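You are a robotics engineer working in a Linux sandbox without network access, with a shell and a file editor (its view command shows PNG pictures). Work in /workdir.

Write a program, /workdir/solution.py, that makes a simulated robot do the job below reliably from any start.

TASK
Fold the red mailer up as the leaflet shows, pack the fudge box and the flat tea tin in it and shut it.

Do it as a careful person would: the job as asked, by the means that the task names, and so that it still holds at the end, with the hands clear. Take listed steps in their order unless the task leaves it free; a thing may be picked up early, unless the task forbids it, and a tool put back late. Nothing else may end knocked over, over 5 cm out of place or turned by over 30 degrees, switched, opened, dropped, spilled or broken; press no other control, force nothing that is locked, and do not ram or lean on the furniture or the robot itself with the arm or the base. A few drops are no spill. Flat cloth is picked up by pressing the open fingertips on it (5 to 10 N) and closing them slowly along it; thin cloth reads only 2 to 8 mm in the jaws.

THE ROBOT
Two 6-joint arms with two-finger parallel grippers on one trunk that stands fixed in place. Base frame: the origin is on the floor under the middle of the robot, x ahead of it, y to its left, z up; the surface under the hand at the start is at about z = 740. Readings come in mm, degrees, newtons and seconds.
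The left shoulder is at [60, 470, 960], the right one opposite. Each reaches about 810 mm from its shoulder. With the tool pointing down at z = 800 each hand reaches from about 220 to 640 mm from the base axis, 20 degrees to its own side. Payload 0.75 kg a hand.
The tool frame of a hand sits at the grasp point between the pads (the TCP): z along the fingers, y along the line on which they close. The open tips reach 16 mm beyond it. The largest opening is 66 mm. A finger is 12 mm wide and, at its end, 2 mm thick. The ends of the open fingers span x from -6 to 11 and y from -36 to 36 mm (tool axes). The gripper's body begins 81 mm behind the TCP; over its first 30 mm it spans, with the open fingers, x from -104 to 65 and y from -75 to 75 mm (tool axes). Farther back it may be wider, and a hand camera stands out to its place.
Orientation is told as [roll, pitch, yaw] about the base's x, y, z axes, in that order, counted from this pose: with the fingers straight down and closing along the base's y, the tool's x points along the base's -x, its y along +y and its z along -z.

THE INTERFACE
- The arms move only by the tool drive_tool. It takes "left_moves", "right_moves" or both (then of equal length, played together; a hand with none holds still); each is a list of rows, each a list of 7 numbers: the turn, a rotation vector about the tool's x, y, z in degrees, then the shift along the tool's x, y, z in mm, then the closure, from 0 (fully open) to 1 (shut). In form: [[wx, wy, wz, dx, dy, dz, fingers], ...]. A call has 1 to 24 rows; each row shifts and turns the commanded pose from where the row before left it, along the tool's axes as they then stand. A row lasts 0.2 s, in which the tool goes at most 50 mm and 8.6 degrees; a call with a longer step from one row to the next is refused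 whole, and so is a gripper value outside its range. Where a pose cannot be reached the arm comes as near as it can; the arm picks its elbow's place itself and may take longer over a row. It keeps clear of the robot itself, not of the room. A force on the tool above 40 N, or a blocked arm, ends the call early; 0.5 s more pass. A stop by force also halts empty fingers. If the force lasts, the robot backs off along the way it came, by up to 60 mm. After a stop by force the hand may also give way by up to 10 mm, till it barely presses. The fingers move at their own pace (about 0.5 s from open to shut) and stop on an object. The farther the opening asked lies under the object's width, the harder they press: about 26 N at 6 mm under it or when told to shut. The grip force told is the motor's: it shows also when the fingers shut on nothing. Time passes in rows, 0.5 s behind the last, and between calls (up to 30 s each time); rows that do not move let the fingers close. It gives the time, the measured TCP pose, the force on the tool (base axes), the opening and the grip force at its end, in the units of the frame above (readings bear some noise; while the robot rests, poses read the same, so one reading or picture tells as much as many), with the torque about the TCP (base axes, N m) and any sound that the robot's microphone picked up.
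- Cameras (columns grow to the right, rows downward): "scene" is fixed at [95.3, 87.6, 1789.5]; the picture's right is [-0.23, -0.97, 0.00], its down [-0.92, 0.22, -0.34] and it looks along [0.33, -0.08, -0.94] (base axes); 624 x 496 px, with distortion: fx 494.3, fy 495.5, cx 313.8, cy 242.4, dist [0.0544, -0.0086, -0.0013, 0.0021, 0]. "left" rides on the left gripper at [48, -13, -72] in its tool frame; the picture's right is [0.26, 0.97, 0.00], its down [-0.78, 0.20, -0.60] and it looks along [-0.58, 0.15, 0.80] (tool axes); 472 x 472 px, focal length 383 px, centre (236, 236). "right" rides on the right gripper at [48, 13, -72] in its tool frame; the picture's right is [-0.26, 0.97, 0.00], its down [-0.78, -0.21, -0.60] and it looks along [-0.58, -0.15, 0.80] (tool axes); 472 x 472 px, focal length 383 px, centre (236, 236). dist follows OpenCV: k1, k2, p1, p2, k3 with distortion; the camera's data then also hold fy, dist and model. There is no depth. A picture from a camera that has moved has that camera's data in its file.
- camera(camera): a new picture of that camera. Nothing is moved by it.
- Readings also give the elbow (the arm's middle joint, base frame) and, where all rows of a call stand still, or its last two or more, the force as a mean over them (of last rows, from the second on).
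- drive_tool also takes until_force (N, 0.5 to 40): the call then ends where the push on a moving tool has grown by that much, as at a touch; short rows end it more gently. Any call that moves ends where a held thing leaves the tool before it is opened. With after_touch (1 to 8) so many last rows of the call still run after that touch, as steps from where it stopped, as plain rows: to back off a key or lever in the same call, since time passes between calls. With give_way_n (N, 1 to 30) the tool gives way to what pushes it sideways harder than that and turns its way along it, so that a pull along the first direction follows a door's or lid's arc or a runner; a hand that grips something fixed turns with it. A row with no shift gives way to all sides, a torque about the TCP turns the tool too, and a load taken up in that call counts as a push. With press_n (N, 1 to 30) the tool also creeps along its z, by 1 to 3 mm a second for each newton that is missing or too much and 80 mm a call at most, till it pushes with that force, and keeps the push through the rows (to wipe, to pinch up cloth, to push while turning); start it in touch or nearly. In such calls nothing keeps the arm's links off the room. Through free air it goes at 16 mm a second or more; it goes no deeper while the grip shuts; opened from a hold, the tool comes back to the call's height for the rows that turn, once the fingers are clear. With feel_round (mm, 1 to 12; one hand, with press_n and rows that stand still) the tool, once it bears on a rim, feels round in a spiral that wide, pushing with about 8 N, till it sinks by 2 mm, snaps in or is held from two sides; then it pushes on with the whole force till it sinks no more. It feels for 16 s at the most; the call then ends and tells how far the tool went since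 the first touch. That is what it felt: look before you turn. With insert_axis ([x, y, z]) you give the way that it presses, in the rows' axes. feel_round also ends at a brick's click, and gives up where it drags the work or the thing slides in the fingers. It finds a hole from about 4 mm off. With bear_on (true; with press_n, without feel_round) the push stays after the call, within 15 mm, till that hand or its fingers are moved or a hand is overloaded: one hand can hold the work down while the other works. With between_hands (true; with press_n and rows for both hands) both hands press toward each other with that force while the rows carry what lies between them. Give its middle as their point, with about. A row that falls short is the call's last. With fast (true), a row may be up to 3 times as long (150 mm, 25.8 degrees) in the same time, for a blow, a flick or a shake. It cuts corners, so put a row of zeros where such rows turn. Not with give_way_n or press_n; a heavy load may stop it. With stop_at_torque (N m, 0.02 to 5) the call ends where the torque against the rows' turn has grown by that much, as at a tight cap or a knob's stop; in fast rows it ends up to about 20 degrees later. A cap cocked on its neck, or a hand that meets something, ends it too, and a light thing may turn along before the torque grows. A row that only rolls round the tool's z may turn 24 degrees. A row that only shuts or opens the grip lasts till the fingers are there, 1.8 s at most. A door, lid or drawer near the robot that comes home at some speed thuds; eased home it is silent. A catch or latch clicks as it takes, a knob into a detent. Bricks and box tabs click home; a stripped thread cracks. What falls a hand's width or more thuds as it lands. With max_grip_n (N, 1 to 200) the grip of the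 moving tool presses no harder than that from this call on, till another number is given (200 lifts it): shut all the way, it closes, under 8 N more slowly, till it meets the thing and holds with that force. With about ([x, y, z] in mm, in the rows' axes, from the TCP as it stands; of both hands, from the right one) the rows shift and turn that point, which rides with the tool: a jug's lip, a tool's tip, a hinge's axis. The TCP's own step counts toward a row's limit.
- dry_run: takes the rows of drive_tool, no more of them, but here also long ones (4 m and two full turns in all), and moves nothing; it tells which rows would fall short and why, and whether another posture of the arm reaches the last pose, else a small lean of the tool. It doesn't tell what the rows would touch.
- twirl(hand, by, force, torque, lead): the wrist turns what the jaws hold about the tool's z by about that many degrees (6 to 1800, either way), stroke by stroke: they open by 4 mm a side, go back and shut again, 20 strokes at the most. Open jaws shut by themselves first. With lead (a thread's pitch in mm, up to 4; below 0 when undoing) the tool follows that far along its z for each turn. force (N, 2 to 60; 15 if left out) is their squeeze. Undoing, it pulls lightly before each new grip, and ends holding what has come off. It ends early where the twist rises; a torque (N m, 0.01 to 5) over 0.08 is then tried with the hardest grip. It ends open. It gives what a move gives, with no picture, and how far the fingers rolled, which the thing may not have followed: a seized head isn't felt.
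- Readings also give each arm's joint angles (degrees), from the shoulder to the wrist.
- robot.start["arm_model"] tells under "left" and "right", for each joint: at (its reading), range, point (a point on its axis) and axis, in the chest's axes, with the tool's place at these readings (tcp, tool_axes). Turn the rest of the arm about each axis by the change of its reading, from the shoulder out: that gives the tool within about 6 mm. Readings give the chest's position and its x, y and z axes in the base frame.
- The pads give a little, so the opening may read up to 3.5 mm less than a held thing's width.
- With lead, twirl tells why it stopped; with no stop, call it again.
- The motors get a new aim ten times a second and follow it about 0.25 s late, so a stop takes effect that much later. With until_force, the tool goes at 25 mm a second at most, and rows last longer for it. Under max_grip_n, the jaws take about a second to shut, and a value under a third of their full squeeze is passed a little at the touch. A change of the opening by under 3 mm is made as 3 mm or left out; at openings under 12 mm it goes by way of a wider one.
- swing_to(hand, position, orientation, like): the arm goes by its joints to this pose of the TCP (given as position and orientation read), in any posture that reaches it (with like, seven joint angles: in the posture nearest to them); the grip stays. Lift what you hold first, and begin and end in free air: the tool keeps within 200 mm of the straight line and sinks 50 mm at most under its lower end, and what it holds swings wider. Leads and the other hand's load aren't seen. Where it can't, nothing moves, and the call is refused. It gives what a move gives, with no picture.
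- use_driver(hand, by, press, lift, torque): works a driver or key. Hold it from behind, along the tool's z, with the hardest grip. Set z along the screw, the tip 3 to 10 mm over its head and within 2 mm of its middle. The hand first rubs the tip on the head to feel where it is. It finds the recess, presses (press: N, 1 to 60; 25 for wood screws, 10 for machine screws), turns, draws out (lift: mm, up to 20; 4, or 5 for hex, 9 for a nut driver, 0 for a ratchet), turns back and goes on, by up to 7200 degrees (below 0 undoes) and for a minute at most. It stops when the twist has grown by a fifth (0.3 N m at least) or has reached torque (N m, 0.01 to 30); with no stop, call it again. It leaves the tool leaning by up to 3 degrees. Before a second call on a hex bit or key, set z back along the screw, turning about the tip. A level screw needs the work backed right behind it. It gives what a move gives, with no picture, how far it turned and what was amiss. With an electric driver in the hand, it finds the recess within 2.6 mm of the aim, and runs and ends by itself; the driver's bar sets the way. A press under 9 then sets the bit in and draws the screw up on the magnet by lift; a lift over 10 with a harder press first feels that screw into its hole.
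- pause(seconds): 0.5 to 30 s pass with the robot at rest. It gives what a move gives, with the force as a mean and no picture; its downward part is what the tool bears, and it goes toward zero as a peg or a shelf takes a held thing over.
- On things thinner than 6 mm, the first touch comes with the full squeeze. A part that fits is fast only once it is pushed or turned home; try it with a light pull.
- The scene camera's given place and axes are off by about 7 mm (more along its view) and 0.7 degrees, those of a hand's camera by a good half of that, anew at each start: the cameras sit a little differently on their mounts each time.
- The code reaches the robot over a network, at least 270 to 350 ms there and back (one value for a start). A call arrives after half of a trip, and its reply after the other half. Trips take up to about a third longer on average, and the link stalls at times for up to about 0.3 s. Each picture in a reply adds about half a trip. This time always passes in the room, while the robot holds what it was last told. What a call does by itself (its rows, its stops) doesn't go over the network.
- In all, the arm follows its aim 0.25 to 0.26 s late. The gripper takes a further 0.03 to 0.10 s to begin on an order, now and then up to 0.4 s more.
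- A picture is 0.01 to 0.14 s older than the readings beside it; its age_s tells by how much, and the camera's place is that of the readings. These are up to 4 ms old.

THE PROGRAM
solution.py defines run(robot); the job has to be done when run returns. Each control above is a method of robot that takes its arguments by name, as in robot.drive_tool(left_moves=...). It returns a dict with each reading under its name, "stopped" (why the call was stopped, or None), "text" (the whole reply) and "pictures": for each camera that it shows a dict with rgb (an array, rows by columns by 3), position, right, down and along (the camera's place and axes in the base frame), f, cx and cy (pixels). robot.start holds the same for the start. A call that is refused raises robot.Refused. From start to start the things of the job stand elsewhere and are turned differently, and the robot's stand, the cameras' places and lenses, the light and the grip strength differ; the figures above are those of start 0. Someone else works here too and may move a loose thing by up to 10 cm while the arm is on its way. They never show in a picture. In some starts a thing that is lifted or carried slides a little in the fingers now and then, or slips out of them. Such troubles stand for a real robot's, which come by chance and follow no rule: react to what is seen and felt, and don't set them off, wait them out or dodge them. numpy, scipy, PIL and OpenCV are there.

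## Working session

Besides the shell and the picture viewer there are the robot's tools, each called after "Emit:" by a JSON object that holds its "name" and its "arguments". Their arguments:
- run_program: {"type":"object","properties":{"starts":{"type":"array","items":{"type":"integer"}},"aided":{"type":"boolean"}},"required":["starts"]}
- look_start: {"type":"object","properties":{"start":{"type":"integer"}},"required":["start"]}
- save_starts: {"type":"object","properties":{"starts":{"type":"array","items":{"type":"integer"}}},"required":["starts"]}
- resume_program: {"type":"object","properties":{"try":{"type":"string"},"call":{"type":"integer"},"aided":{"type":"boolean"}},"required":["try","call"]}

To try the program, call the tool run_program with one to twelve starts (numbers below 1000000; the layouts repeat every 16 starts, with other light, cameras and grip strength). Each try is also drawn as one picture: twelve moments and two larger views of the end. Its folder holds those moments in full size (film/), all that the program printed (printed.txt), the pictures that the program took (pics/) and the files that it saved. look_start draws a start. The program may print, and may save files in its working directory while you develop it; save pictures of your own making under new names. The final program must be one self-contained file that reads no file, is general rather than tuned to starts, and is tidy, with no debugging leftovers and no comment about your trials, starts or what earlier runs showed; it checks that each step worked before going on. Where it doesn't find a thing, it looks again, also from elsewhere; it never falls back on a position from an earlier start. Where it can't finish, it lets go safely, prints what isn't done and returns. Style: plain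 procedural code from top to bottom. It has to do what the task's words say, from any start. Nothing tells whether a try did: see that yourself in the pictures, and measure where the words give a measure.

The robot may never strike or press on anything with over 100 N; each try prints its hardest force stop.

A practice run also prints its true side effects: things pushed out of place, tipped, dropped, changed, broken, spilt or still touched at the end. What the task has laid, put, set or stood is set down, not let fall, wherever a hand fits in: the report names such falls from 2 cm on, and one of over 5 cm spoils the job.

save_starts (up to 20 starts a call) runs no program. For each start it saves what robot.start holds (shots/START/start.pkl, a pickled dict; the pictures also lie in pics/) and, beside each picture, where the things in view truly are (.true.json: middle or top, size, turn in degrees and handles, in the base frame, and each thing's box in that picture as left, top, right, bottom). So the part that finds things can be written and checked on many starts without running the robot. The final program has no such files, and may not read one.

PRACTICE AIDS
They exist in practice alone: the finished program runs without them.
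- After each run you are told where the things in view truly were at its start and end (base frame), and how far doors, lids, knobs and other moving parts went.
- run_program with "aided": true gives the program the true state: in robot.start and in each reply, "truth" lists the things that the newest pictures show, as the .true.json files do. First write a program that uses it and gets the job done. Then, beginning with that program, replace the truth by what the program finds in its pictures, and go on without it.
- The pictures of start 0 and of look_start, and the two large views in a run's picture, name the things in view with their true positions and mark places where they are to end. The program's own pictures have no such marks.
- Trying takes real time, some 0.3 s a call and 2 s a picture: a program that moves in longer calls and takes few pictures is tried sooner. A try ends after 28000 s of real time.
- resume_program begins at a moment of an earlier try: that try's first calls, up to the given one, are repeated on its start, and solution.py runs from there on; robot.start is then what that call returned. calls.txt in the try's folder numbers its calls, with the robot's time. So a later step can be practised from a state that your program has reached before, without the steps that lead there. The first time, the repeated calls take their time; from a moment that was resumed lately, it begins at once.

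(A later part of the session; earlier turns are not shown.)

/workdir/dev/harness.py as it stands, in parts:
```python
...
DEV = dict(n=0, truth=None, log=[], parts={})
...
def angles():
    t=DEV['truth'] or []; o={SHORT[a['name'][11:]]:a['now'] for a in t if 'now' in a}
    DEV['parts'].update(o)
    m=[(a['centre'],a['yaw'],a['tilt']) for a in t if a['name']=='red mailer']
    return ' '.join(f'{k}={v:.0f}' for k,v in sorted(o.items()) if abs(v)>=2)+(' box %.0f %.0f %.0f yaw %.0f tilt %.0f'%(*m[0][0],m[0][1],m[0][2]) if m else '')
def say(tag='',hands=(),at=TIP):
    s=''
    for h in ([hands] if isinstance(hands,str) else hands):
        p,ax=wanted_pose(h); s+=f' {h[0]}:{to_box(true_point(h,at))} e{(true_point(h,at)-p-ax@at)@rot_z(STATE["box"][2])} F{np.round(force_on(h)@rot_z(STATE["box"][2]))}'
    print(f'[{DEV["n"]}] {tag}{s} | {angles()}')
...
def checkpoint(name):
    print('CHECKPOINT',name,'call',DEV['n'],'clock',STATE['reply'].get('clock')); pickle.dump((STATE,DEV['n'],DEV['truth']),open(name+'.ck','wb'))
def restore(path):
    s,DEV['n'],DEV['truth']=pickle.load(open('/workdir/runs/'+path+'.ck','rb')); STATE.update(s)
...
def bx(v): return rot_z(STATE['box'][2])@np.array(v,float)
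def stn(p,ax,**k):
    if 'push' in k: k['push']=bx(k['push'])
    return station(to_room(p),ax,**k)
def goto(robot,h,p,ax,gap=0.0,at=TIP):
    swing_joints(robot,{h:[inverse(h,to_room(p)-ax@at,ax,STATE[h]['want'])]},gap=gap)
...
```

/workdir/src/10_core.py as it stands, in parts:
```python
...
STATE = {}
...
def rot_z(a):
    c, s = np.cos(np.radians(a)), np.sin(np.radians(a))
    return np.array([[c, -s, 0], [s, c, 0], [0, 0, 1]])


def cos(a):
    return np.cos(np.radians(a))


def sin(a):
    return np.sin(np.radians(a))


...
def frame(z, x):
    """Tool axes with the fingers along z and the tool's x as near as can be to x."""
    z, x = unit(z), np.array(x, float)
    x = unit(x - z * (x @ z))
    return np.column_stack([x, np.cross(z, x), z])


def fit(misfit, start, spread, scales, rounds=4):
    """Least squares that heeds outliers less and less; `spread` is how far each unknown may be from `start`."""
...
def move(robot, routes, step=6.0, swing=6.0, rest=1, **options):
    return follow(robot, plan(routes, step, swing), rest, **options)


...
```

```bash
cd /workdir; cat src/20_blank.py; cat dev/harness.py; cat dev/b.sh; cat dev/e6.py
```

```text
# ---------------------------------------------------------------- pictures

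def camera_axes(picture):
    u, _, v = np.linalg.svd(np.column_stack([picture["right"], picture["down"], picture["along"]]))
    return u @ v


def look(robot, name):
    """A new picture, with the camera's place and axes as calibrated."""
    picture = dict(robot.camera(camera=name)["pictures"][name], name=name)
    if name == "scene":
        picture["place"], picture["axes"] = STATE.get("scene", (picture["position"], camera_axes(picture)))
    else:
        p, axes = true_pose(name)
        picture.update(place=p + axes @ STATE[name]["lens"], axes=axes @ STATE[name]["view"], joints=read_joints(name))
    return picture


def project(picture, points):
    d = (np.asarray(points, float) - picture["place"]) @ picture["axes"]
    depth = np.maximum(d[..., 2], 1.0)
    x, y = d[..., 0] / depth, d[..., 1] / depth
    if "dist" in picture:
        k1, k2, p1, p2, k3 = picture["dist"]
        r = x * x + y * y
        gain = 1 + r * (k1 + r * (k2 + r * k3))
        x, y = x * gain + 2 * p1 * x * y + p2 * (r + 2 * x * x), y * gain + p1 * (r + 2 * y * y) + 2 * p2 * x * y
    return np.stack([picture["cx"] + picture["f"] * x, picture["cy"] + picture.get("fy", picture["f"]) * y], -1)


def sight_lines(picture, pixels):
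    """Directions to pixels, in the camera's own axes."""
    if not len(pixels):
        return np.zeros((0, 3))
    matrix = np.array([[picture["f"], 0, picture["cx"]], [0, picture.get("fy", picture["f"]), picture["cy"]], [0, 0, 1]])
    xy = cv2.undistortPoints(np.array(pixels, float).reshape(-1, 1, 2), matrix, np.array(picture.get("dist", np.zeros(5))))
    return np.c_[xy[:, 0], np.ones(len(xy))]


def on_level(place, axes, lines, height):
    """Where lines of sight meet a level plane, and how far away that is."""
    w = lines @ axes.T
    reach = (height - place[2]) / np.minimum(w[:, 2], -0.05)
    return place + reach[:, None] * w, reach


def sample(image, pixels):
    return map_coordinates(image, [pixels[..., 1], pixels[..., 0]], order=1, mode="nearest")


def redness(rgb):
    """How red each pixel is, whatever the light, and how bright."""
    a = gaussian_filter(rgb.astype(np.float32), (0.7, 0.7, 0))
    return (a[..., 0] - a[..., 1]) / (a.sum(-1) + 30), a.mean(-1)


def mask_edge(mask, shortest, step):
    """Pixels on the border of a mask, with their outward normals."""
    contours, _ = cv2.findContours(mask, cv2.RETR_LIST, cv2.CHAIN_APPROX_NONE)
    points = np.vstack([c[:, 0] for c in contours if len(c) > shortest] + [np.zeros((0, 2))])[::step]
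    points = points[np.all((points > 6) & (points < np.array(mask.shape[::-1]) - 7), axis=1)]
    down, right = np.gradient(gaussian_filter(mask.astype(np.float32), 2))
    normals = -np.c_[sample(right, points), sample(down, points)]
    return points, normals / (np.linalg.norm(normals, axis=1)[:, None] + 1e-9)


def sharpen(image, points, normals):
    """Moves edge pixels to where the image falls most steeply along their normals."""
    t = np.arange(-3, 3.01, 0.25)
    fall = np.maximum(-np.diff(sample(image, points[:, None] + t[:, None] * normals[:, None]), axis=1), 0) ** 2
    return points + normals * ((fall * (t[1:] - 0.125)).sum(1) / (fall.sum(1) + 1e-9))[:, None]


def red_edge(picture, step=3):
    """Lines of sight to where red card borders on the table."""
    rgb = picture["rgb"]
    red, bright = redness(rgb)
    mask = cv2.morphologyEx((red > 0.2).astype(np.uint8), cv2.MORPH_OPEN, np.ones((3, 3)))
    points, normals = mask_edge(mask, 25, step)
    outside = points + (4 if picture["name"] == "scene" else 8) * normals
    good = (sample(bright, outside) > 0.75 * sample(bright, points - 4 * normals)) & (sample(red, outside) < 0.17)
    excess = gaussian_filter(rgb[..., 0].astype(np.float32) - rgb[..., 1], 0.7)
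    return sight_lines(picture, sharpen(excess, points[good], normals[good]))


# ---------------------------------------------------------------- the flat blank
# The mailer's own frame has its origin under the middle of the base, x along
# the base's long side and y towards the lid.

CARD = 3.0
HALF_OUTLINE = np.array(
    [(10 * sin(a), -109.8 + 10 * cos(a)) for a in range(0, 91, 18)]
    + [(85, -109.8), (85, -107.5), (108, -105.9), (131.8, -91.8), (131.8, -56), (129, -54.5), (86, -54.5), (86, -53),
       (146.5, -53), (146.5, -48.5), (153, -48.5), (208.7, -45.6), (208.7, 45.6), (153, 48.5), (146.5, 48.5),
       (146.5, 53), (86, 53), (86, 54.5), (129, 54.5), (131.8, 56), (131.8, 91.8), (108, 105.9), (85, 107.5),
       (85, 109.8), (77.3, 109.8), (77.3, 112), (90, 115.3), (100.8, 122.3), (112.6, 134.4), (125.6, 153.8),
       (125.6, 185.3), (77.3, 202.3), (77.3, 209), (72.2, 209)]
    + [(51.2 + 21 * cos(a), 240 + 21 * sin(a)) for a in range(0, 91, 18)])
OUTLINE = np.vstack([HALF_OUTLINE, HALF_OUTLINE[::-1] * [-1, 1]])


def distance_map():
    """Signed distance from the blank's outline, in quarter millimetre cells."""
    inside = np.zeros((480 * 4, 560 * 4), np.uint8)
    slots = [np.array([(79, -11), (83.8, -11), (83.8, 11), (79, 11)]) * [s, 1] for s in (1, -1)]
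    for polygon, value in ((OUTLINE, 1), (slots[0], 0), (slots[1], 0)):
        cv2.fillPoly(inside, [np.round((polygon + [280, 170]) * 64).astype(np.int32)], value, shift=4)
    return (cv2.distanceTransform(1 - inside, cv2.DIST_L2, 0) - cv2.distanceTransform(inside, cv2.DIST_L2, 0)) / 4


OUTLINE_DISTANCE = distance_map()


def to_room(points, box=None):
    x, y, yaw = STATE["box"] if box is None else box
    return np.asarray(points, float) @ rot_z(yaw).T + [x, y, TABLE]


def to_box(points, box=None):
    x, y, yaw = STATE["box"] if box is None else box
    return (np.asarray(points, float) - [x, y, TABLE]) @ rot_z(yaw)


def outline_misfit(box, place, axes, lines):
    """How far edge points lie off the flat blank's outline, in about pixels."""
    points, reach = on_level(place, axes, lines, TABLE + CARD)
    return sample(OUTLINE_DISTANCE, (to_box(points, box)[:, :2] + [280, 170]) * 4) * 380 / reach


def table_view(picture, height, cell):
    """The picture laid onto a level plane, with the places of its cells; rows run along y, columns along x."""
    x, y = np.meshgrid(np.arange(-150, 950, cell), np.arange(-700, 700, cell))
    pixels = project(picture, np.stack([x, y, np.full(x.shape, height)], -1)).astype(np.float32)
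    return cv2.remap(np.ascontiguousarray(picture["rgb"]), pixels[..., 0], pixels[..., 1], cv2.INTER_LINEAR), x, y


def find_blank(picture):
    """Place and turn of the flat blank in a scene picture, or None."""
    view, x, y = table_view(picture, TABLE + CARD, 4.0)
    red, _ = redness(view)
    wood = (view[..., 0].astype(float) > 1.25 * view[..., 2] + 8) & (red < 0.17)
    evidence = ((red > 0.2) * 1.0 - wood).astype(np.float32)
    best = (0.0, None)
    for yaw in range(-180, 180, 4):
        shape = np.zeros((141, 141), np.float32)
        cv2.fillPoly(shape, [np.round((OUTLINE @ rot_z(yaw)[:2, :2].T / 4 + 70) * 16).astype(np.int32)], 1, shift=4)
        _, score, _, (column, row) = cv2.minMaxLoc(cv2.matchTemplate(evidence, shape, cv2.TM_CCORR))
        if score / shape.sum() > best[0]:
            best = score / shape.sum(), np.array([x[0, column + 70], y[row + 70, 0], yaw], float)
    if best[0] < 0.45:
        return None
    lines = red_edge(picture, 1)
    return fit(lambda box: outline_misfit(box, picture["place"], picture["axes"], lines), best[1], [20, 20, 10], [2, 0.4])


# ---------------------------------------------------------------- calibration

HAND_CORNERS = np.array([[3, 36, 16], [3, -36, 16], [0, 75, -81], [0, -75, -81], [-104, 25, -85], [-104, -25, -85],
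                         [65, 0, -85]])


def finger_edge(pictures):
    """Pixels on the border of the hand's own open fingers, which stay put in all of its pictures."""
    image = gaussian_filter(np.percentile([p["rgb"][..., 0] for p in pictures], 80, axis=0).astype(np.float32), 0.7)
    mask = cv2.morphologyEx((image < 0.55 * np.median(image[60:300, 150:320])).astype(np.uint8), cv2.MORPH_OPEN,
                            np.ones((3, 3)))
    points, normals = mask_edge(mask, 300, 3)
    near_tips = points[:, 1] < 330
    return sharpen(-image, points[near_tips], normals[near_tips])


def finger_misfit(picture, lens, view, pixels):
    misfit = np.full(len(pixels), 1e3)
    for s in (1, -1):
        corners = np.array([[26, 55.5 * s, -44], [8.1, 34.1 * s, 16], [8.1, 33.1 * s, 16], [-2.1, 33.1 * s, 16],
                            [-20, 38 * s, -44]])
        seen = project(dict(picture, place=lens, axes=view), corners)
        for a, b in zip(seen, seen[1:]):
            off = pixels - a - np.clip((pixels - a) @ (b - a) / ((b - a) @ (b - a)), 0, 1)[:, None] * (b - a)
            signed = np.linalg.norm(off, axis=1) * np.sign(s * (off @ [(b - a)[1], -(b - a)[0]]))
            misfit = np.where(np.abs(signed) < np.abs(misfit), signed, misfit)
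    return misfit


def in_free_air(hand, line, floor):
    """Whether a hand stays above `floor`, off the robot's platform and short of the leaflet along a joint path."""
    for q in line:
        p, axes = forward(hand, q)
        corners = p + HAND_CORNERS @ axes.T
        if corners[:, 2].min() < floor or corners[:, 0].max() > 570 or np.any((corners[:, 0] < 215) & (corners[:, 2] < 870)):
            return False
    return True


def calibration_postures(hand, count):
    """Postures, as unlike each other as can be, from which a hand's camera sees much of the blank."""
    dice, postures = np.random.default_rng(0), []
    for _ in range(4000):
        target = to_room([dice.uniform(-90, 90), dice.uniform(-30, 130), 0])
        out, lean = unit((target - shoulder(hand)) * [1, 1, 0]), dice.uniform(0, 55)
        axes = frame(rot_z(dice.uniform(-70, 70)) @ out * sin(lean) - cos(lean) * UP, rot_z(dice.uniform(-100, 100)) @ -out)
        gaze = axes @ STATE[hand]["view"] @ unit([0, -0.2, 1])
        q = inverse(hand, target - gaze * dice.uniform(250, 380) - axes @ STATE[hand]["lens"], axes)
        if gaze[2] < -0.78 and within_limits(q, 8) and q[4] > 15 and abs(q[3]) < 80 and q[2] > 40 and in_free_air(hand, [q], 820):
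            postures.append(q)
    chosen, scale = postures[:1], np.array([10, 12, 15, 25, 15, 60])
    while len(chosen) < count:
        chosen.append(max(postures, key=lambda q: min(np.linalg.norm((q - c) / scale) for c in chosen)))
    order = [STATE[hand]["want"]]
    while chosen:
        chosen.sort(key=lambda q: -np.abs(q - order[-1]).max())
        q = chosen.pop()
        if in_free_air(hand, joint_line(hand, order[-1], q), 790):
            order.append(q)
    return order[1:]


def fit_calibration(scene, views, box):
    """Joint offsets, camera mounts and the blank's place that make all pictures agree; and the misfit left."""
    edges = {hand: [red_edge(p, 8) for p in views[hand]] for hand in SIDE}
    fingers = {hand: finger_edge(views[hand]) for hand in SIDE}
    scene_lines = red_edge(scene, 2)
    scene_lines = scene_lines[np.abs(outline_misfit(box, scene["place"], scene["axes"], scene_lines)) < 3]
    spread = np.r_[np.tile([0.7, 0.4, 0.4, 3, 2, 3, 6, 6, 6, 0.4, 0.4, 0.4], 2), 7, 7, 12, 0.8, 0.8, 0.8, 50, 50, 10]

    def unpack(x):
        arms = {hand: dict(offset=v[:6], lens=STATE[hand]["lens"] + v[6:9], view=turn(v[9:]) @ STATE[hand]["view"])
                for hand, v in zip(SIDE, x[:24].reshape(2, 12))}
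        return arms, (scene["place"] + x[24:27], turn(x[27:30]) @ scene["axes"]), box + x[30:]

    def misfits(x):
        arms, camera, blank = unpack(x)
        parts = [2 * outline_misfit(blank, *camera, scene_lines)]
        for hand, arm in arms.items():
            parts.append(finger_misfit(views[hand][0], arm["lens"], arm["view"], fingers[hand]))
            for picture, lines in zip(views[hand], edges[hand]):
                p, axes = forward(hand, picture["joints"] + arm["offset"])
                parts.append(outline_misfit(blank, p + axes @ arm["lens"], axes @ arm["view"], lines))
        return parts

    x = fit(lambda x: np.concatenate(misfits(x)), np.zeros(len(spread)), spread, [15, 6, 2, 0.7], 6)
    return unpack(x), [np.median(np.abs(part)) for part in misfits(x) if len(part) > 15]


def locate_blank(robot):
    for _ in range(3):
        scene = look(robot, "scene")
        box = find_blank(scene)
        if box is not None:
            STATE["box"] = box
            return scene
    raise Failed("the flat mailer is not to be seen")


def calibrate(robot):
    """Uses the flat blank as a target to find where the joints and cameras truly are."""
    for _ in range(4):
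        scene, views = locate_blank(robot), {hand: [] for hand in SIDE}
        box = STATE["box"]
        for hand in SIDE:
            for q in calibration_postures(hand, 7):
                swing_joints(robot, {hand: [q]}, gap=66.0)
                views[hand].append(look(robot, hand))
            swing_joints(robot, {hand: [PARKED]})
        locate_blank(robot)
        if np.abs(wrap(STATE["box"] - box)).max() < 1:
            (arms, camera, box), misfit = fit_calibration(scene, views, box)
            if np.percentile(misfit, 80) < 1.3:
                STATE.update(scene=camera, box=box)
                for hand in SIDE:
                    STATE[hand].update(arms[hand], want=STATE[hand]["want"] + arms[hand]["offset"])
                return
    raise Failed("the hands' pictures of the flat mailer do not agree with each other")


import pickle, os, traceback
np.set_printoptions(linewidth=220, suppress=True, precision=1)
DEV = dict(n=0, truth=None, log=[], parts={})
SHORT = {'front wall':'F','back wall':'B','lid':'LID','tuck flap':'TUCK'}
for _s in ('left','right'):
    for _a,_b in (('front ear','fe'),('back ear','be'),('outer wall','out'),('wall top','top'),('inner wall','in'),('lid wing','wing')): SHORT[_s+' '+_a]=_s[0].upper()+_b
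class Spy:
    def __init__(s, r): s.r=r; s.start=r.start; s.Refused=r.Refused; DEV['truth']=r.start.get('truth')
    def __getattr__(s, name):
        def call(**k):
            r=getattr(s.r,name)(**k); DEV['n']+=1
            if r.get('truth') is not None: DEV['truth']=r['truth']
            if r.get('stopped'): print('   !!',DEV['n'],r['stopped'][:150])
            odd={a:b for a,b in r.items() if not a.startswith(('left','right','chest')) and a not in('stopped','text','clock','truth','pictures','taken')}
            if odd: print('   ##',DEV['n'],odd)
            return r
        return call
def angles():
    t=DEV['truth'] or []; o={SHORT[a['name'][11:]]:a['now'] for a in t if 'now' in a}
    DEV['parts'].update(o)
    m=[(a['centre'],a['yaw'],a['tilt']) for a in t if a['name']=='red mailer']
    return ' '.join(f'{k}={v:.0f}' for k,v in sorted(o.items()) if abs(v)>=2)+(' box %.0f %.0f %.0f yaw %.0f tilt %.0f'%(*m[0][0],m[0][1],m[0][2]) if m else '')
def say(tag='',hands=(),at=TIP):
    s=''
    for h in ([hands] if isinstance(hands,str) else hands):
        p,ax=wanted_pose(h); s+=f' {h[0]}:{to_box(true_point(h,at))} e{(true_point(h,at)-p-ax@at)@rot_z(STATE["box"][2])} F{np.round(force_on(h)@rot_z(STATE["box"][2]))}'
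    print(f'[{DEV["n"]}] {tag}{s} | {angles()}')
def snap(robot,cam,name):
    p=look(robot,cam); cv2.imwrite(f'{name}.png',p['rgb'][...,::-1]); pickle.dump((p,DEV['truth'],{k:v for k,v in STATE.items()}),open(name+'.pic','wb')); return p
def checkpoint(name):
    print('CHECKPOINT',name,'call',DEV['n'],'clock',STATE['reply'].get('clock')); pickle.dump((STATE,DEV['n'],DEV['truth']),open(name+'.ck','wb'))
def restore(path):
    s,DEV['n'],DEV['truth']=pickle.load(open('/workdir/runs/'+path+'.ck','rb')); STATE.update(s)
def run(robot):
    try: main(Spy(robot))
    except Exception: print(traceback.format_exc()[-900:])
def bx(v): return rot_z(STATE['box'][2])@np.array(v,float)
def stn(p,ax,**k):
    if 'push' in k: k['push']=bx(k['push'])
    return station(to_room(p),ax,**k)
def goto(robot,h,p,ax,gap=0.0,at=TIP):
    swing_joints(robot,{h:[inverse(h,to_room(p)-ax@at,ax,STATE[h]['want'])]},gap=gap)
def hyst(robot,h):
    q0=STATE[h]['want'].copy(); out=[]
    for w in [1,.6,.2,-.2,-.5,-.8,-1.1,-1.4,-1.8,-1.2,-.6,0,.5,.8,1.1,1.4,1.8,-1,1,-1]:
        STATE[h]['way']=np.full(6,float(w)); send(robot,{h:[(*aim_for(h),1.0)]*2}); print(w,np.round((true_joints(h)-q0)/FRICTION,1))
    STATE[h]['way']=-np.ones(6)
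#!/bin/bash
cd /workdir; cat src/*.py dev/harness.py "$@" > solution.py; python3 -m py_compile solution.py && echo built
def main(robot):
    restore('009_start13/cal')
    L=frame(bx([.35,.1,-1]),bx([0,-1,0])); R=frame(bx([-sin(35),0,-cos(35)]),bx([0,-1,0]))
    goto(robot,'left',[-40,0,70],L); goto(robot,'right',[220,28,70],R)
    hyst(robot,'right')
    move(robot,{'left':[stn([-40,0,2],L),stn([-40,0,2],L,push=[0,0,-10])],'right':[stn([220,28,10],R)]}); say('hold',['left','right'])
    move(robot,{'right':[stn([218,28,-1],R),stn([209,28,-1],R)]},step=3); say('at edge','right')
    def arc(a,r,**k): return stn([153+r*cos(a),28,1.5+r*sin(a)-k.pop('dz',0)],R,**k)
    move(robot,{'right':[arc(0,55,dz=2,push=[-4,0,0])]},step=3); say('press','right'); look(robot,'right')
    for a in(15,30,45):
        move(robot,{'right':[arc(a,55,dz=2,push=[-3*cos(a),0,-3*sin(a)])]},step=3); say(f'lift {a}','right')
    move(robot,{'right':[arc(45,75),stn([225,28,4],R)]},step=4); say('released','right')
    checkpoint('lifted')
    for top in(70,90,110,130,150,170):
        move(robot,{'right':[stn([205,28,6],R),arc(40,45,dz=10)]+[arc(a,40) for a in range(60,top+1,10)]},step=5); say(f'fold {top}','right')
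        if top in(130,170): snap(robot,'right',f'f{top}')
        move(robot,{'right':[arc(a,40) for a in range(top,80,-15)]+[stn([180,28,35],R),stn([225,28,20],R)]},step=8); say('  released','right')
    STATE['reply']=robot.pause(seconds=20); say('later')
```

View /workdir/start0/pics/000_scene.png

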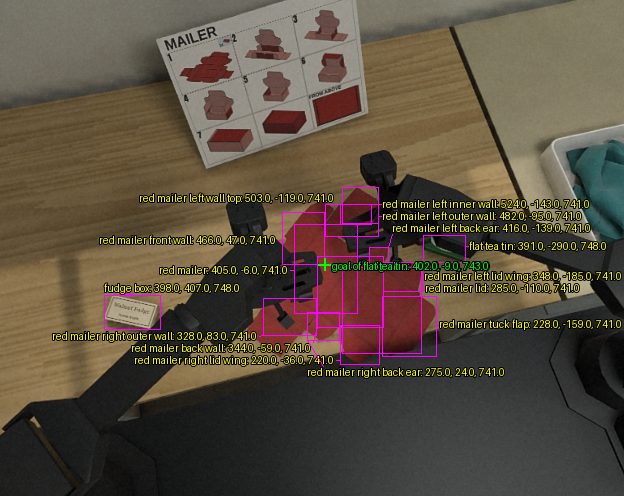

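```bash
cd /workdir; ls start0 start0/pics pics runs/005_start13 runs/005_start13/pics runs/010_start13 ; cat runs/010_start13/printed.txt; cat shots/13/pics/000_scene.true.json 2>/dev/null | head -c 5000; ls shots/13 shots/13/pics
```

```text
pics:

runs/005_start13:
b140_45.png
b160_45.png
b170_35.png
b180_25.png
b190_20.png
b194_12.png
b196_-6.png
b196_0.png
b196_6.png
b202_-6.png
b208_-6.png
b215_-6.png
calls.txt
film
film.png
log.pkl
pics
printed.txt
s.png
solution.py

runs/005_start13/pics:
000_left.json
000_left.png
000_right.json
000_right.png
000_scene.json
000_scene.png
001_scene.json
001_scene.png
012_right.json
012_right.png
015_right.json
015_right.png
017_right.json
017_right.png
019_right.json
019_right.png
022_right.json
022_right.png
024_right.json
024_right.png
026_right.json
026_right.png
029_right.json
029_right.png
031_right.json
031_right.png
034_right.json
034_right.png
036_right.json
036_right.png
039_right.json
039_right.png
040_scene.json
040_scene.png

runs/010_start13:
calls.txt
f130.pic
f130.png
f170.pic
f170.png
film
film.png
lifted.ck
pics
printed.txt
solution.py

start0:
pics

start0/pics:
000_left.json
000_left.png
000_right.json
000_right.png
000_scene.json
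000_scene.png
1 [ 1.5  0.4  0.8  0.8 -1.2 -0.6]
0.6 [ 1.5  0.4  0.8 -1.6  1.5  1.1]
0.2 [ 1.   0.4  0.7 -1.8  1.6  1.1]
-0.2 [ 0.3  0.4 -0.  -2.2  1.5  0.5]
-0.5 [-0.3  0.4 -0.9 -3.6  2.8  0.7]
-0.8 [-1.5  0.3 -0.9 -2.9  2.1 -1.6]
-1.1 [-1.6 -0.1 -1.2 -3.8  1.1  0.4]
-1.4 [-1.6 -0.3 -1.6 -3.9  1.1 -0.8]
-1.8 [-1.5 -0.8 -1.8 -4.  -0.3 -1.4]
-1.2 [-1.8 -0.8 -1.8 -2.9 -1.5 -1.2]
-0.6 [-1.6 -0.8 -1.6 -1.7  0.4 -1.8]
0 [-1.5 -0.7 -0.8 -1.2  1.7 -1. ]
0.5 [ 0.2 -0.5 -0.5 -2.4  1.8  0.9]
0.8 [ 0.3  0.  -0.3 -2.6  2.9  1. ]
1.1 [ 0.2  0.3  0.6  1.4  2.3 -0.6]
1.4 [ 0.4  0.7  0.6 -1.8  2.2  2.5]
1.8 [0.4 1.1 0.9 1.4 2.5 0. ]
-1 [-0.5 -0.1  0.  -0.7  0.5 -2. ]
1 [ 0.2  0.1  0.8  0.8  0.5 -0.5]
-1 [-1.6  0.1 -0.7 -0.8  0.6 -1.5]
[62] hold l:[-41.9  -3.4   3.2] e[-1.9 -3.4  1.2] F[-4. -2. 23.] r:[222.3  28.2   9.2] e[ 2.3  0.2 -0.8] F[ 1. -2.  2.] |  box 331 -2 741 yaw -79 tilt 0
[63] at edge r:[218.2  29.    1.6] e[9.2 1.  2.6] F[ 15. -13.  20.] |  box 331 -2 741 yaw -79 tilt 0
[64] press r:[211.   32.    1.9] e[3.  4.  2.4] F[ 9. -1.  0.] |  box 331 -2 741 yaw -79 tilt 0
[66] lift 15 r:[202.8  26.4  13.7] e[-3.3 -1.6 -0.1] F[ 0.  3. -2.] |  box 332 -2 741 yaw -79 tilt 0
[67] lift 30 r:[197.5  26.1  27. ] e[-3.1 -1.9  0. ] F[ 1.  1. -2.] |  box 332 -2 741 yaw -79 tilt 0
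[68] lift 45 r:[190.   27.3  38.2] e[-1.9 -0.7 -0.2] F[-0. -0. -2.] |  box 332 -2 741 yaw -79 tilt 0
[69] released r:[224.6  25.    2.6] e[-0.4 -3.  -1.4] F[ 1. -3.  2.] |  box 332 -2 741 yaw -79 tilt 0
CHECKPOINT lifted call 69 clock 141.3
[70] fold 70 r:[166.7  28.3  40.8] e[0.1 0.3 1.7] F[-0.  0. -1.] |  box 332 -2 741 yaw -79 tilt 0
[71]   released r:[226.   26.7  18.2] e[ 1.  -1.3 -1.8] F[-1.  1.  2.] |  box 332 -2 741 yaw -79 tilt 0
[72] fold 90 r:[153.6  26.9  40.9] e[ 0.6 -1.1 -0.6] F[ 1. -2.  1.] |  box 332 -2 741 yaw -79 tilt 0
[73]   released r:[224.6  25.4  19.4] e[-0.4 -2.6 -0.6] F[-0.  1.  1.] |  box 332 -2 741 yaw -79 tilt 0
[75] fold 110 r:[138.6  26.8  38.9] e[-0.8 -1.2 -0.2] F[ 0. -3.  1.] |  box 332 -3 741 yaw -79 tilt 0
[76]   released r:[225.2  26.5  18.5] e[ 0.2 -1.5 -1.5] F[-0.  2.  0.] |  box 332 -3 741 yaw -79 tilt 0
[78] fold 130 r:[125.9  27.2  32.9] e[-1.4 -0.8  0.8] F[ 2. -1.  0.] |  box 332 -3 741 yaw -79 tilt 0
[80]   released r:[224.7  25.5  19.7] e[-0.3 -2.5 -0.3] F[-0.  1.  1.] |  box 332 -3 741 yaw -79 tilt 0
[82] fold 150 r:[115.1  26.1  21.7] e[-3.2 -1.9  0.2] F[ 1. -2.  1.] |  box 332 -3 741 yaw -79 tilt 0
[83]   released r:[222.1  25.   18.1] e[-2.9 -3.  -1.9] F[-1.  0.  1.] |  box 332 -3 741 yaw -79 tilt 0
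[85] fold 170 r:[111.4  27.3   8.7] e[-2.2 -0.7  0.3] F[ 1. -3.  2.] |  box 332 -3 741 yaw -79 tilt 0
[87]   released r:[221.4  26.1  18.7] e[-3.6 -1.9 -1.3] F[0. 1. 1.] |  box 332 -3 741 yaw -79 tilt 0
[88] later |  box 332 -3 741 yaw -79 tilt 0
{"time_s": 0.0, "things": [{"name": "red mailer", "centre": [330.0, -1.0, 741.0], "size": [176.0, 103.0, 3.0], "yaw": -79.0, "tilt": 0, "foot_top_z": [740.0, 743.0], "box": [312, 222, 394, 289]}, {"name": "fudge box", "centre": [269.0, 352.0, 748.0], "size": [100.0, 52.0, 17.0], "yaw": 148.0, "tilt": 0, "foot_top_z": [740.0, 757.0], "box": [202, 175, 248, 210]}, {"name": "red mailer inside", "top": [334.0, 0.0, 743.0], "size": [132.0, 76.0], "yaw": -79.0}, {"name": "flat tea tin", "centre": [351.0, -321.0, 748.0], "size": [90.0, 54.0, 17.0], "yaw": 112.0, "tilt": 0, "foot_top_z": [740.0, 757.0]}, {"name": "red mailer left back ear", "centre": [387.0, 120.0, 741.0], "handles": [[380.0, 136.0, 741.0]], "moves": "turns", "axis": [0.98, 0.19, 0.0], "pivot": [394.0, 98.0, 741.0], "now": 0.0, "shut_open": [90.0, 0.0], "box": [315, 200, 340, 221]}, {"name": "red mailer left lid wing", "centre": [468.0, 126.0, 741.0], "handles": [[474.0, 148.0, 741.0]], "moves": "turns", "axis": [0.98, 0.19, 0.0], "pivot": [470.0, 105.0, 741.0], "now": 0.0, "shut_open": [90.0, 0.0], "box": [333, 169, 358, 202]}, {"name": "red mailer left inner wall", "centre": [295.0, 177.0, 741.0], "handles": [[291.0, 197.0, 741.0]], "moves": "turns", "axis": [0.98, 0.19, 0.0], "pivot": [301.0, 149.0, 741.0], "now": -0.0, "shut_open": [90.0, 0.0], "box": [270, 204, 306, 247]}, {"name": "red mailer right outer wall", "centre": [353.0, -116.0, 741.0], "moves": "turns", "axis": [-0.98, -0.19, 0.0], "pivot": [348.0, -88.0, 741.0], "now": -0.0, "shut_open": [90.0, 0.0], "box":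 [377, 251, 413, 300]}, {"name": "red mailer left wall top", "centre": [301.0, 146.0, 741.0], "moves": "turns", "axis": [0.98, 0.19, 0.0], "pivot": [302.0, 143.0, 741.0], "now": -0.0, "shut_open": [90.0, 0.0], "box": [290, 213, 308, 248]}, {"name": "red mailer right wall top", "centre": [360.0, -148.0, 741.0], "moves": "turns", "axis": [-0.98, -0.19, 0.0], "pivot": [359.0, -144.0, 741.0], "now": -0.0, "shut_open": [90.0, 0.0], "box": [399, 264, 416, 297]}, {"name": "red mailer right front ear", "centre": [274.0, -122.0, 741.0], "handles": [[281.0, -138.0, 741.0]], "moves": "turns", "axis": [-0.98, -0.19, 0.0], "pivot": [267.0, -100.0, 741.0], "now": -0.0, "shut_open": [90.0, 0.0], "box": [366, 290, 391, 313]}, {"name": "red mailer right inner wall", "centre": [366.0, -179.0, 741.0], "handles": [[370.0, -199.0, 741.0]], "moves": "turns", "axis": [-0.98, -0.19, 0.0], "pivot": [360.0, -151.0, 741.0], "now": -0.0, "shut_open": [90.0, 0.0], "box": [403, 267, 426, 307]}, {"name": "red mailer left outer wall", "centre": [308.0, 114.0, 741.0], "moves": "turns", "axis": [0.98, 0.19, 0.0], "pivot": [313.0, 86.0, 741.0], "now": -0.0, "shut_open": [90.0, 0.0], "box": [291, 212, 329, 259]}, {"name": "red mailer right back ear", "centre": [429.0, -91.0, 741.0], "handles": [[428.0, -108.0, 741.0]], "moves": "turns", "axis": [-0.98, -0.19, 0.0], "pivot": [427.0, -68.0, 741.0], "now": 0.0, "shut_open": [90.0, 0.0], "box": [393, 231, 416, 254]}, {"name": "red mailer front wall", "centre": [252.0, -17.0, 741.0], "moves": "turns", "axis": [-0.19, 0.98, 0.0], "pivot": [280.0, -11.0, 741.0], "now": 0.0, "shut_open": [90.0, 0.0], "box": [303, 260, 376, 310]}, {"name": "red mailer back wall", "centre": [410.0, 15.0, 741.0], "moves": "turns", "axis": [0.19, -0.98, 0.0], "pivot": [381.0, 9.0, 741.0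], "now": -0.0, "shut_open": [90.0, 0.0], "box": [331, 202, 402, 250]}]}shots/13:
pics
start.pkl

shots/13/pics:
000_left.json
000_left.png
000_left.true.json
000_right.json
000_right.png
000_right.true.json
000_scene.json
000_scene.png
000_scene.true.json
```

```bash
cd /workdir; ls runs/002_start1 runs/003_start1 runs/004_start13; cat dev/e4.py; cat runs/005_start13/printed.txt | cut -c1-220; cat dev/mont.py
```

```text
runs/002_start1:
calls.txt
film
film.png
pics
printed.txt
solution.py

runs/003_start1:
calls.txt
film
film.png
g0_0.png
g0_135.png
g0_180.png
g0_45.png
g0_90.png
g1_0.png
g1_135.png
g1_180.png
g1_45.png
g1_90.png
log.pkl
pics
printed.txt
solution.py

runs/004_start13:
a0.png
b150.png
b165.png
b175.png
b185.png
b195.png
b205.png
b215.png
calls.txt
film
film.png
log.pkl
pics
printed.txt
s.png
solution.py
def jpath(h,q0,q1):
    n=2
    while True:
        P=[fk(h,q0+(q1-q0)*i/n) for i in range(n+1)]
        if all(np.linalg.norm(a[0]-b[0])<35 and np.linalg.norm(logr(a[1].T@b[1]))<8 for a,b in zip(P,P[1:])): return P[1:]
        n+=1
def lowest(p,R):
    pts=np.array([[0,36,16],[0,-36,16],[0,75,-81],[0,-75,-81],[-104,25,-85],[-104,-25,-85],[65,0,-85]])
    X=p+pts@R.T
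    return X[:,2].min(),X[:,0].min(),X[:,0].max()
def run(robot):
    init(robot); rng=np.random.default_rng(5)
    B,RB=boxT(robot.start['truth'])
    park={h:np.array([-10,-10,80,0,100,0.]) for h in SIDE}
    for h in SIDE: swing(h,*fk(h,park[h]))
    cam('scene','s')
    for h in SIDE:
        q=park[h]; k=0
        while k<30:
            X=B(rng.uniform(-120,120),rng.uniform(-70,150),0)
            out=unit((X-[60,470*SIDE[h],0])*[1,1,0]); tl=np.radians(rng.uniform(0,55))
            z=rv([0,0,rng.uniform(-70,70)])@out*np.sin(tl)+np.array([0,0,-np.cos(tl)])
            R=frame(z,rv([0,0,rng.uniform(-150,150)])@-out)
            d=R@unit([-0.58,0.15*SIDE[h],0.8]); d2=unit(d+R[:,0]*0.3)
            if d2[2]>-0.65: continue
            p=X-d2*rng.uniform(170,360)-R@[48,-13*SIDE[h],-72]
            q1=ik(h,p,R,np.array([40,20,90,0,60,q[5]]))
            if not inlim(q1,8) or q1[4]<15 or abs(q1[3])>100 or q1[2]<35: continue
            P=jpath(h,q,q1); lo=np.array([lowest(*a) for a in P])
            if lo[:,0].min()<785 or np.any((lo[:,1]<200)&(lo[:,0]<880)) or lo[:,2].max()>560: continue
            play({h:P+[P[-1]]*2}); S['log'][-1]['qc']=q1; S['log'][-1]['qprev']=q
            cam(h); q=q1; k+=1
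        P=jpath(h,q,np.array([q[0],0,70,0,90,q[5]]));play({h:P})
        swing(h,*fk(h,park[h]))
    dump()
 left t 7.8 p [322.6  44.4 760.3] err [0.3 0.7 8. ] [-0.3 -0.3  0.3] F [-4.8, 7.3, 17.4] w 0.0 q [57.6, 36.3, 0.0, 100.5, 4.4, 23.0, 66.0]
215 -6 [224.9  20.5  -6.6] [-9.1, -15.2, 17.0] {} [([333.0, -5.0, 741.0], -79.0, 0)]
208 -6 [222.1  23.1  -6.9] [-8.6, -19.6, 21.0] {} [([333.0, -5.0, 741.0], -79.0, 0)]
202 -6 [217.2  26.   -6.7] [-3.4, -16.7, 17.4] {} [([333.0, -5.0, 741.0], -79.0, 0)]
196 -6 [211.8  29.7  -6.3] [0.6, -15.0, 12.9] {} [([333.0, -5.0, 741.0], -79.0, 0)]
196 0 [211.6  30.1  -6.2] [3.4, -14.9, 9.4] {} [([333.0, -5.0, 741.0], -79.0, 0)]
196 6 [211.7  28.4  -6.2] [5.8, -12.1, 2.6] {} [([333.0, -5.0, 741.0], -79.0, 0)]
194 12 [211.7  26.2  -5.9] [6.7, -11.5, -2.8] {} [([333.0, -5.0, 741.0], -79.0, 0)]
190 20 [211.   26.8   1.9] [6.1, -15.6, -0.7] {'Rinner wall': 4, 'Rwall top': 3} [([333.0, -5.0, 741.0], -78.0, 0)]
180 25 [209.   29.1   8.5] [5.1, -21.9, 3.0] {'Rinner wall': 9, 'Rwall top': 5} [([334.0, -5.0, 741.0], -78.0, 0)]
170 35 [193.7  32.1  32. ] [-1.2, -22.4, 16.8] {'Rinner wall': 43} [([334.0, -4.0, 741.0], -77.0, 0)]
160 45 [167.   31.3  46.9] [4.2, -4.1, 13.3] {'Rinner wall': 76} [([334.0, -4.0, 741.0], -77.0, 0)]
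140 45 [145.9  30.5  48.5] [2.6, -1.5, 5.4] {'Rinner wall': 93, 'Rwall top': 4} [([334.0, -4.0, 741.0], -77.0, 0)]
import sys,cv2,numpy as np,os
def mont(files,out='/tmp/a.png',cols=3,size=None,label=True):
    ims=[]
    for f in files:
        im=cv2.imread(f) if isinstance(f,str) else f.copy()
        if size: im=cv2.resize(im,(size,int(size*im.shape[0]/im.shape[1])),interpolation=cv2.INTER_AREA)
        if label and isinstance(f,str): cv2.putText(im,os.path.basename(f)[:-4],(3,14),0,0.5,(0,255,255),1)
        ims.append(im)
    h=max(i.shape[0] for i in ims); w=max(i.shape[1] for i in ims); rows=-(-len(ims)//cols)
    W=np.zeros((rows*h,cols*w,3),np.uint8)
    for k,i in enumerate(ims): W[k//cols*h:k//cols*h+i.shape[0],k%cols*w:k%cols*w+i.shape[1]]=i
    cv2.imwrite(out,W)
if __name__=='__main__':
    mont(sys.argv[3:],cols=int(sys.argv[1]),size=int(sys.argv[2]) or None)
```

```bash
cd /workdir; cat dev/e3.py; ls runs/002_start1/pics runs/003_start1/pics | head -80; python3 - <<'E'
import json,glob
for s in range(16):
    t=json.load(open(f'/workdir/shots/{s}/pics/000_scene.true.json'))['things']
    print(s,[(a['name'][:6],a['centre'][:2],a['yaw']) for a in t if a['name'] in('red mailer','fudge box','flat tea tin')])
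E
```

```text
def run(robot):
    L=restore(robot,'005_start13')
    B,RB=boxT(L[-1]['truth'])
    Rr=S['cmd']['right'][1]
    sg=1 if Rr[2,1]<0 else -1
    off=np.array([2.5,35*sg,16.])
    def go(x,z,pic=False,hold=1):
        tipto('right',B(x,25,z),Rr,off,step=6,hold=hold); print(round(x),round(z),np.round(RB.T@(tip('right',off)-B(0,0,0)),1),S['r']['right_wrist_force'],ang())
        if pic: cam('right',f'b{x:.0f}_{z:.0f}')
    def arc(a,r=42,**k): go(152+r*np.cos(np.radians(a)),r*np.sin(np.radians(a))-5,**k)
    arc(70); arc(40); arc(25)
    for a in (50,75,100,110,120): arc(a)
    for a in (90,60,40): arc(a)
    for a in (75,100,120,135,150): arc(a,pic=a==150)
    for a in (120,90,60,45): arc(a)
    for k in range(2): r=robot.pause(seconds=10); print(r['clock'],ang(r))
    cam('scene','s')
    dump()
runs/002_start1/pics:
000_left.json
000_left.png
000_right.json
000_right.png
000_scene.json
000_scene.png
010_scene.json
010_scene.png
011_left.json
011_left.png
014_left.json
014_left.png

runs/003_start1/pics:
000_left.json
000_left.png
000_right.json
000_right.png
000_scene.json
000_scene.png
005_right.json
005_right.png
008_right.json
008_right.png
012_right.json
012_right.png
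016_right.json
016_right.png
019_right.json
019_right.png
023_right.json
023_right.png
027_right.json
027_right.png
030_right.json
030_right.png
034_right.json
034_right.png
038_right.json
038_right.png
0 [('red ma', [405.0, -6.0], 131.0), ('fudge ', [398.0, 407.0], -116.0), ('flat t', [391.0, -290.0], 57.0)]
1 [('red ma', [337.0, 51.0], -102.0), ('fudge ', [276.0, 298.0], -10.0), ('flat t', [333.0, -232.0], 34.0)]
2 [('red ma', [398.0, -40.0], -17.0), ('fudge ', [325.0, 394.0], 12.0), ('flat t', [418.0, -250.0], 36.0)]
3 [('red ma', [381.0, 89.0], -154.0), ('fudge ', [421.0, 300.0], -4.0), ('flat t', [393.0, -224.0], 11.0)]
4 [('red ma', [342.0, 28.0], -88.0), ('fudge ', [315.0, 317.0], 43.0), ('flat t', [387.0, -285.0], -154.0)]
5 [('red ma', [357.0, 87.0], -74.0), ('fudge ', [500.0, 326.0], 103.0), ('flat t', [343.0, -228.0], -18.0)]
6 [('red ma', [243.0, 26.0], -56.0), ('fudge ', [300.0, 352.0], -93.0), ('flat t', [224.0, -394.0], 105.0)]
7 [('red ma', [391.0, 13.0], 27.0), ('fudge ', [254.0, 391.0], -82.0), ('flat t', [283.0, -297.0], 84.0)]
8 [('red ma', [331.0, 123.0], -105.0), ('fudge ', [254.0, 383.0], 62.0), ('flat t', [335.0, -294.0], 162.0)]
9 [('red ma', [385.0, -31.0], -52.0), ('fudge ', [361.0, 351.0], 135.0), ('flat t', [343.0, -423.0], -158.0)]
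10 [('red ma', [366.0, -89.0], -137.0), ('fudge ', [296.0, 330.0], -81.0), ('flat t', [267.0, -403.0], 108.0)]
11 [('red ma', [398.0, 80.0], -146.0), ('fudge ', [460.0, 338.0], 59.0), ('flat t', [528.0, -287.0], -57.0)]
12 [('red ma', [372.0, -49.0], -102.0), ('fudge ', [351.0, 414.0], 106.0), ('flat t', [360.0, -397.0], 118.0)]
13 [('red ma', [330.0, -1.0], -79.0), ('fudge ', [269.0, 352.0], 148.0), ('flat t', [351.0, -321.0], 112.0)]
14 [('red ma', [375.0, 67.0], -101.0), ('fudge ', [428.0, 331.0], 9.0), ('flat t', [418.0, -258.0], -52.0)]
15 [('red ma', [369.0, -40.0], -163.0), ('fudge ', [386.0, 332.0], -158.0), ('flat t', [349.0, -436.0], -16.0)]
```

```bash
cd /workdir; python3 - <<'E'
import cv2
im=cv2.imread('runs/002_start1/pics/014_left.png'); im2=cv2.imread('runs/002_start1/pics/011_left.png')
import numpy as np
cv2.imwrite('/tmp/a.png',cv2.resize(np.hstack([im,im2]),None,fx=1.7,fy=1.7,interpolation=cv2.INTER_CUBIC))
E
cat runs/006_start13/printed.txt | cut -c1-200 | head -40
```

```text
200 45 [201.9  24.   41.9] [0.0, 0.1, 1.1] {'Rinner wall': 48} [([334.0, -4.0, 741.0], -77.0, 0)]
51.4 {'Rinner wall': 48} [([335.0, -4.0, 741.0], -77.0, 0)]
57.2 {'Rinner wall': 48} [([335.0, -5.0, 741.0], -77.0, 0)]
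63.0 {'Rinner wall': 48} [([335.0, -5.0, 741.0], -77.0, 0)]
150 45 [152.8  18.7  37.5] [-1.9, -1.0, 2.1] {'Rinner wall': 48} [([335.0, -5.0, 741.0], -77.0, 0)]
135 43 [139.6  18.8  36.5] [-2.1, -1.6, 1.4] {'Rinner wall': 48} [([335.0, -5.0, 741.0], -77.0, 0)]
125 40 [129.3  19.3  34.3] [-2.2, -1.3, 1.5] {'Rinner wall': 48} [([335.0, -5.0, 741.0], -77.0, 0)]
115 35 [119.2  20.1  30. ] [-1.9, -1.8, 1.5] {'Rinner wall': 48} [([335.0, -5.0, 741.0], -77.0, 0)]
105 28 [107.7  18.6  23. ] [-2.9, -2.0, 2.5] {'Rinner wall': 48} [([335.0, -5.0, 741.0], -77.0, 0)]
150 45 [151.4  18.2  25.9] [1.8, 1.2, -1.9] {'Rinner wall': 42} [([335.0, -5.0, 741.0], -77.0, 0)]
200 45 [200.7  18.2  28.5] [3.0, 1.1, -2.7] {'Rinner wall': 37, 'Rwall top': -2} [([335.0, -5.0, 741.0], -77.0, 0)]
84.9 {'Rinner wall': 37, 'Rwall top': -2} [([335.0, -6.0, 741.0], -77.0, 0)]
90.7 {'Rinner wall': 37, 'Rwall top': -2} [([335.0, -6.0, 741.0], -77.0, 0)]
```

View /tmp/a.png

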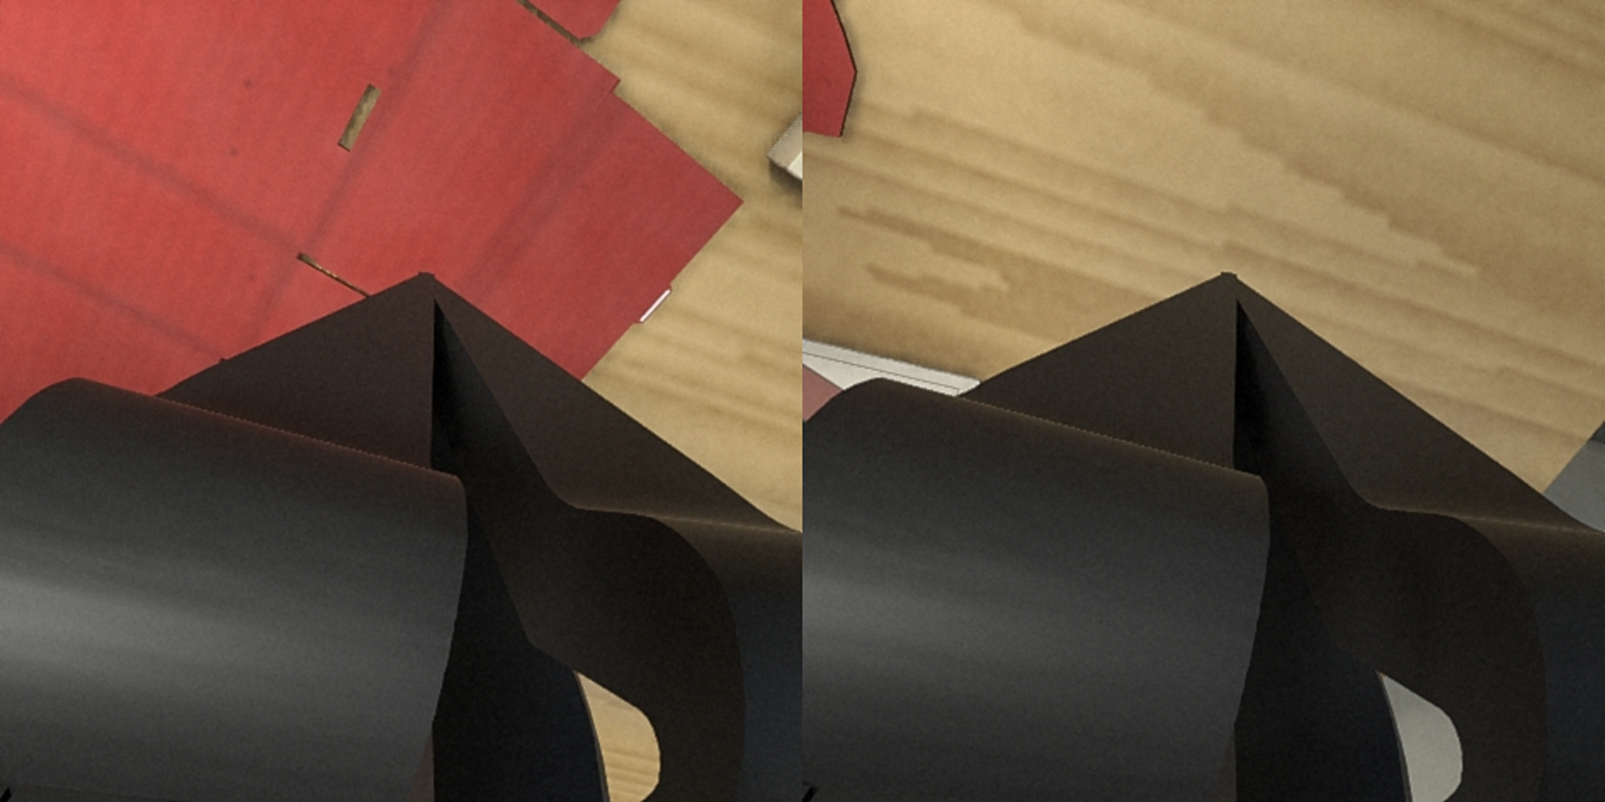

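```bash
cd /workdir; cat >> dev/harness.py <<'E'
PIV={'front wall':(0,-51.5),'back wall':(0,51.5),'left outer wall':(-88,0),'right outer wall':(88,0)}
def tbox():
    t=DEV['truth']; m=[a for a in t if a['name']=='red mailer']
    if not m: return None
    A=[(0,0)];B=[m[0]['centre'][:2]]
    for a in t:
        if a['name'][11:] in PIV: A.append(PIV[a['name'][11:]]); B.append(a['pivot'][:2])
    A=np.array(A,float);B=np.array(B,float)
    return fit(lambda b:(A@rot_z(b[2])[:2,:2].T+b[:2]-B).ravel(),[*m[0]['centre'][:2],m[0]['yaw']],[5,5,.5],[1],3)
def track():
    b=tbox()
    if b is None: return
    if 'gauge' not in STATE: STATE['gauge']=STATE['box']-b
    STATE['box']=b+STATE['gauge']
E
cat > dev/e7.py <<'E'
def main(robot):
    restore('009_start13/cal'); track()
    L=frame(bx([.35,.1,-1]),bx([0,-1,0]))
    goto(robot,'left',[-40,0,70],L); goto(robot,'right',[220,28,50],frame(bx([0,0,-1]),bx([0,-1,0])))
    move(robot,{'left':[stn([-40,0,3],L),stn([-40,0,3],L,push=[0,0,-8])]}); say('hold',['left'])
    def trial(name,R,gap,at,N,y=28):
        track()
        def arc(a,r,**k): return stn([153+r*cos(a),y,1.5+r*sin(a)-k.pop('dz',0)],R,at=at,**k)
        move(robot,{'right':[stn([214,y,25],R,at=at,gap=gap),stn([214,y,6],R,at=at)]},step=8)
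        move(robot,{'right':[stn([213,y,0],R,at=at,push=[0,0,-2]),stn([209,y,0],R,at=at,push=[-N,0,-2])]},step=3); say(name,'right',at)
        move(robot,{'right':[arc(8,55.7,dz=1,push=[-N,0,0]),arc(20,55.7,dz=1,push=[-N/2,0,-N/6])]},step=3); say('     up','right',at)
        move(robot,{'right':[arc(15,70),stn([220,y,25],R,at=at)]},step=6); print('     rest',angles())
    for tilt in (0,22):
        R=frame(bx([-sin(tilt),0,-cos(tilt)]),bx([0,-1,0])); s=np.sign(R[:,1]@bx([-1,0,0]))
        for N in (4,9): trial(f'closed y-radial tilt {tilt} N{N}',R,0.0,np.array([3,1.5*s,16]),N)
    R=frame(bx([-sin(30),0,-cos(30)]),bx([0,-1,0])); s=np.sign(R[:,1]@bx([-1,0,0]))
    for N in (4,9): trial(f'open inner face tilt 30 N{N}',R,30.0,np.array([3,-15*s,16]),N)
    R=frame(bx([0,0,-1]),bx([1,0,0]))
    for N in (4,9): trial(f'closed x-radial N{N}',R,0.0,np.array([-2,0,16]),N)
    checkpoint('end')
E
dev/b.sh dev/e7.py
```

```text
built
```

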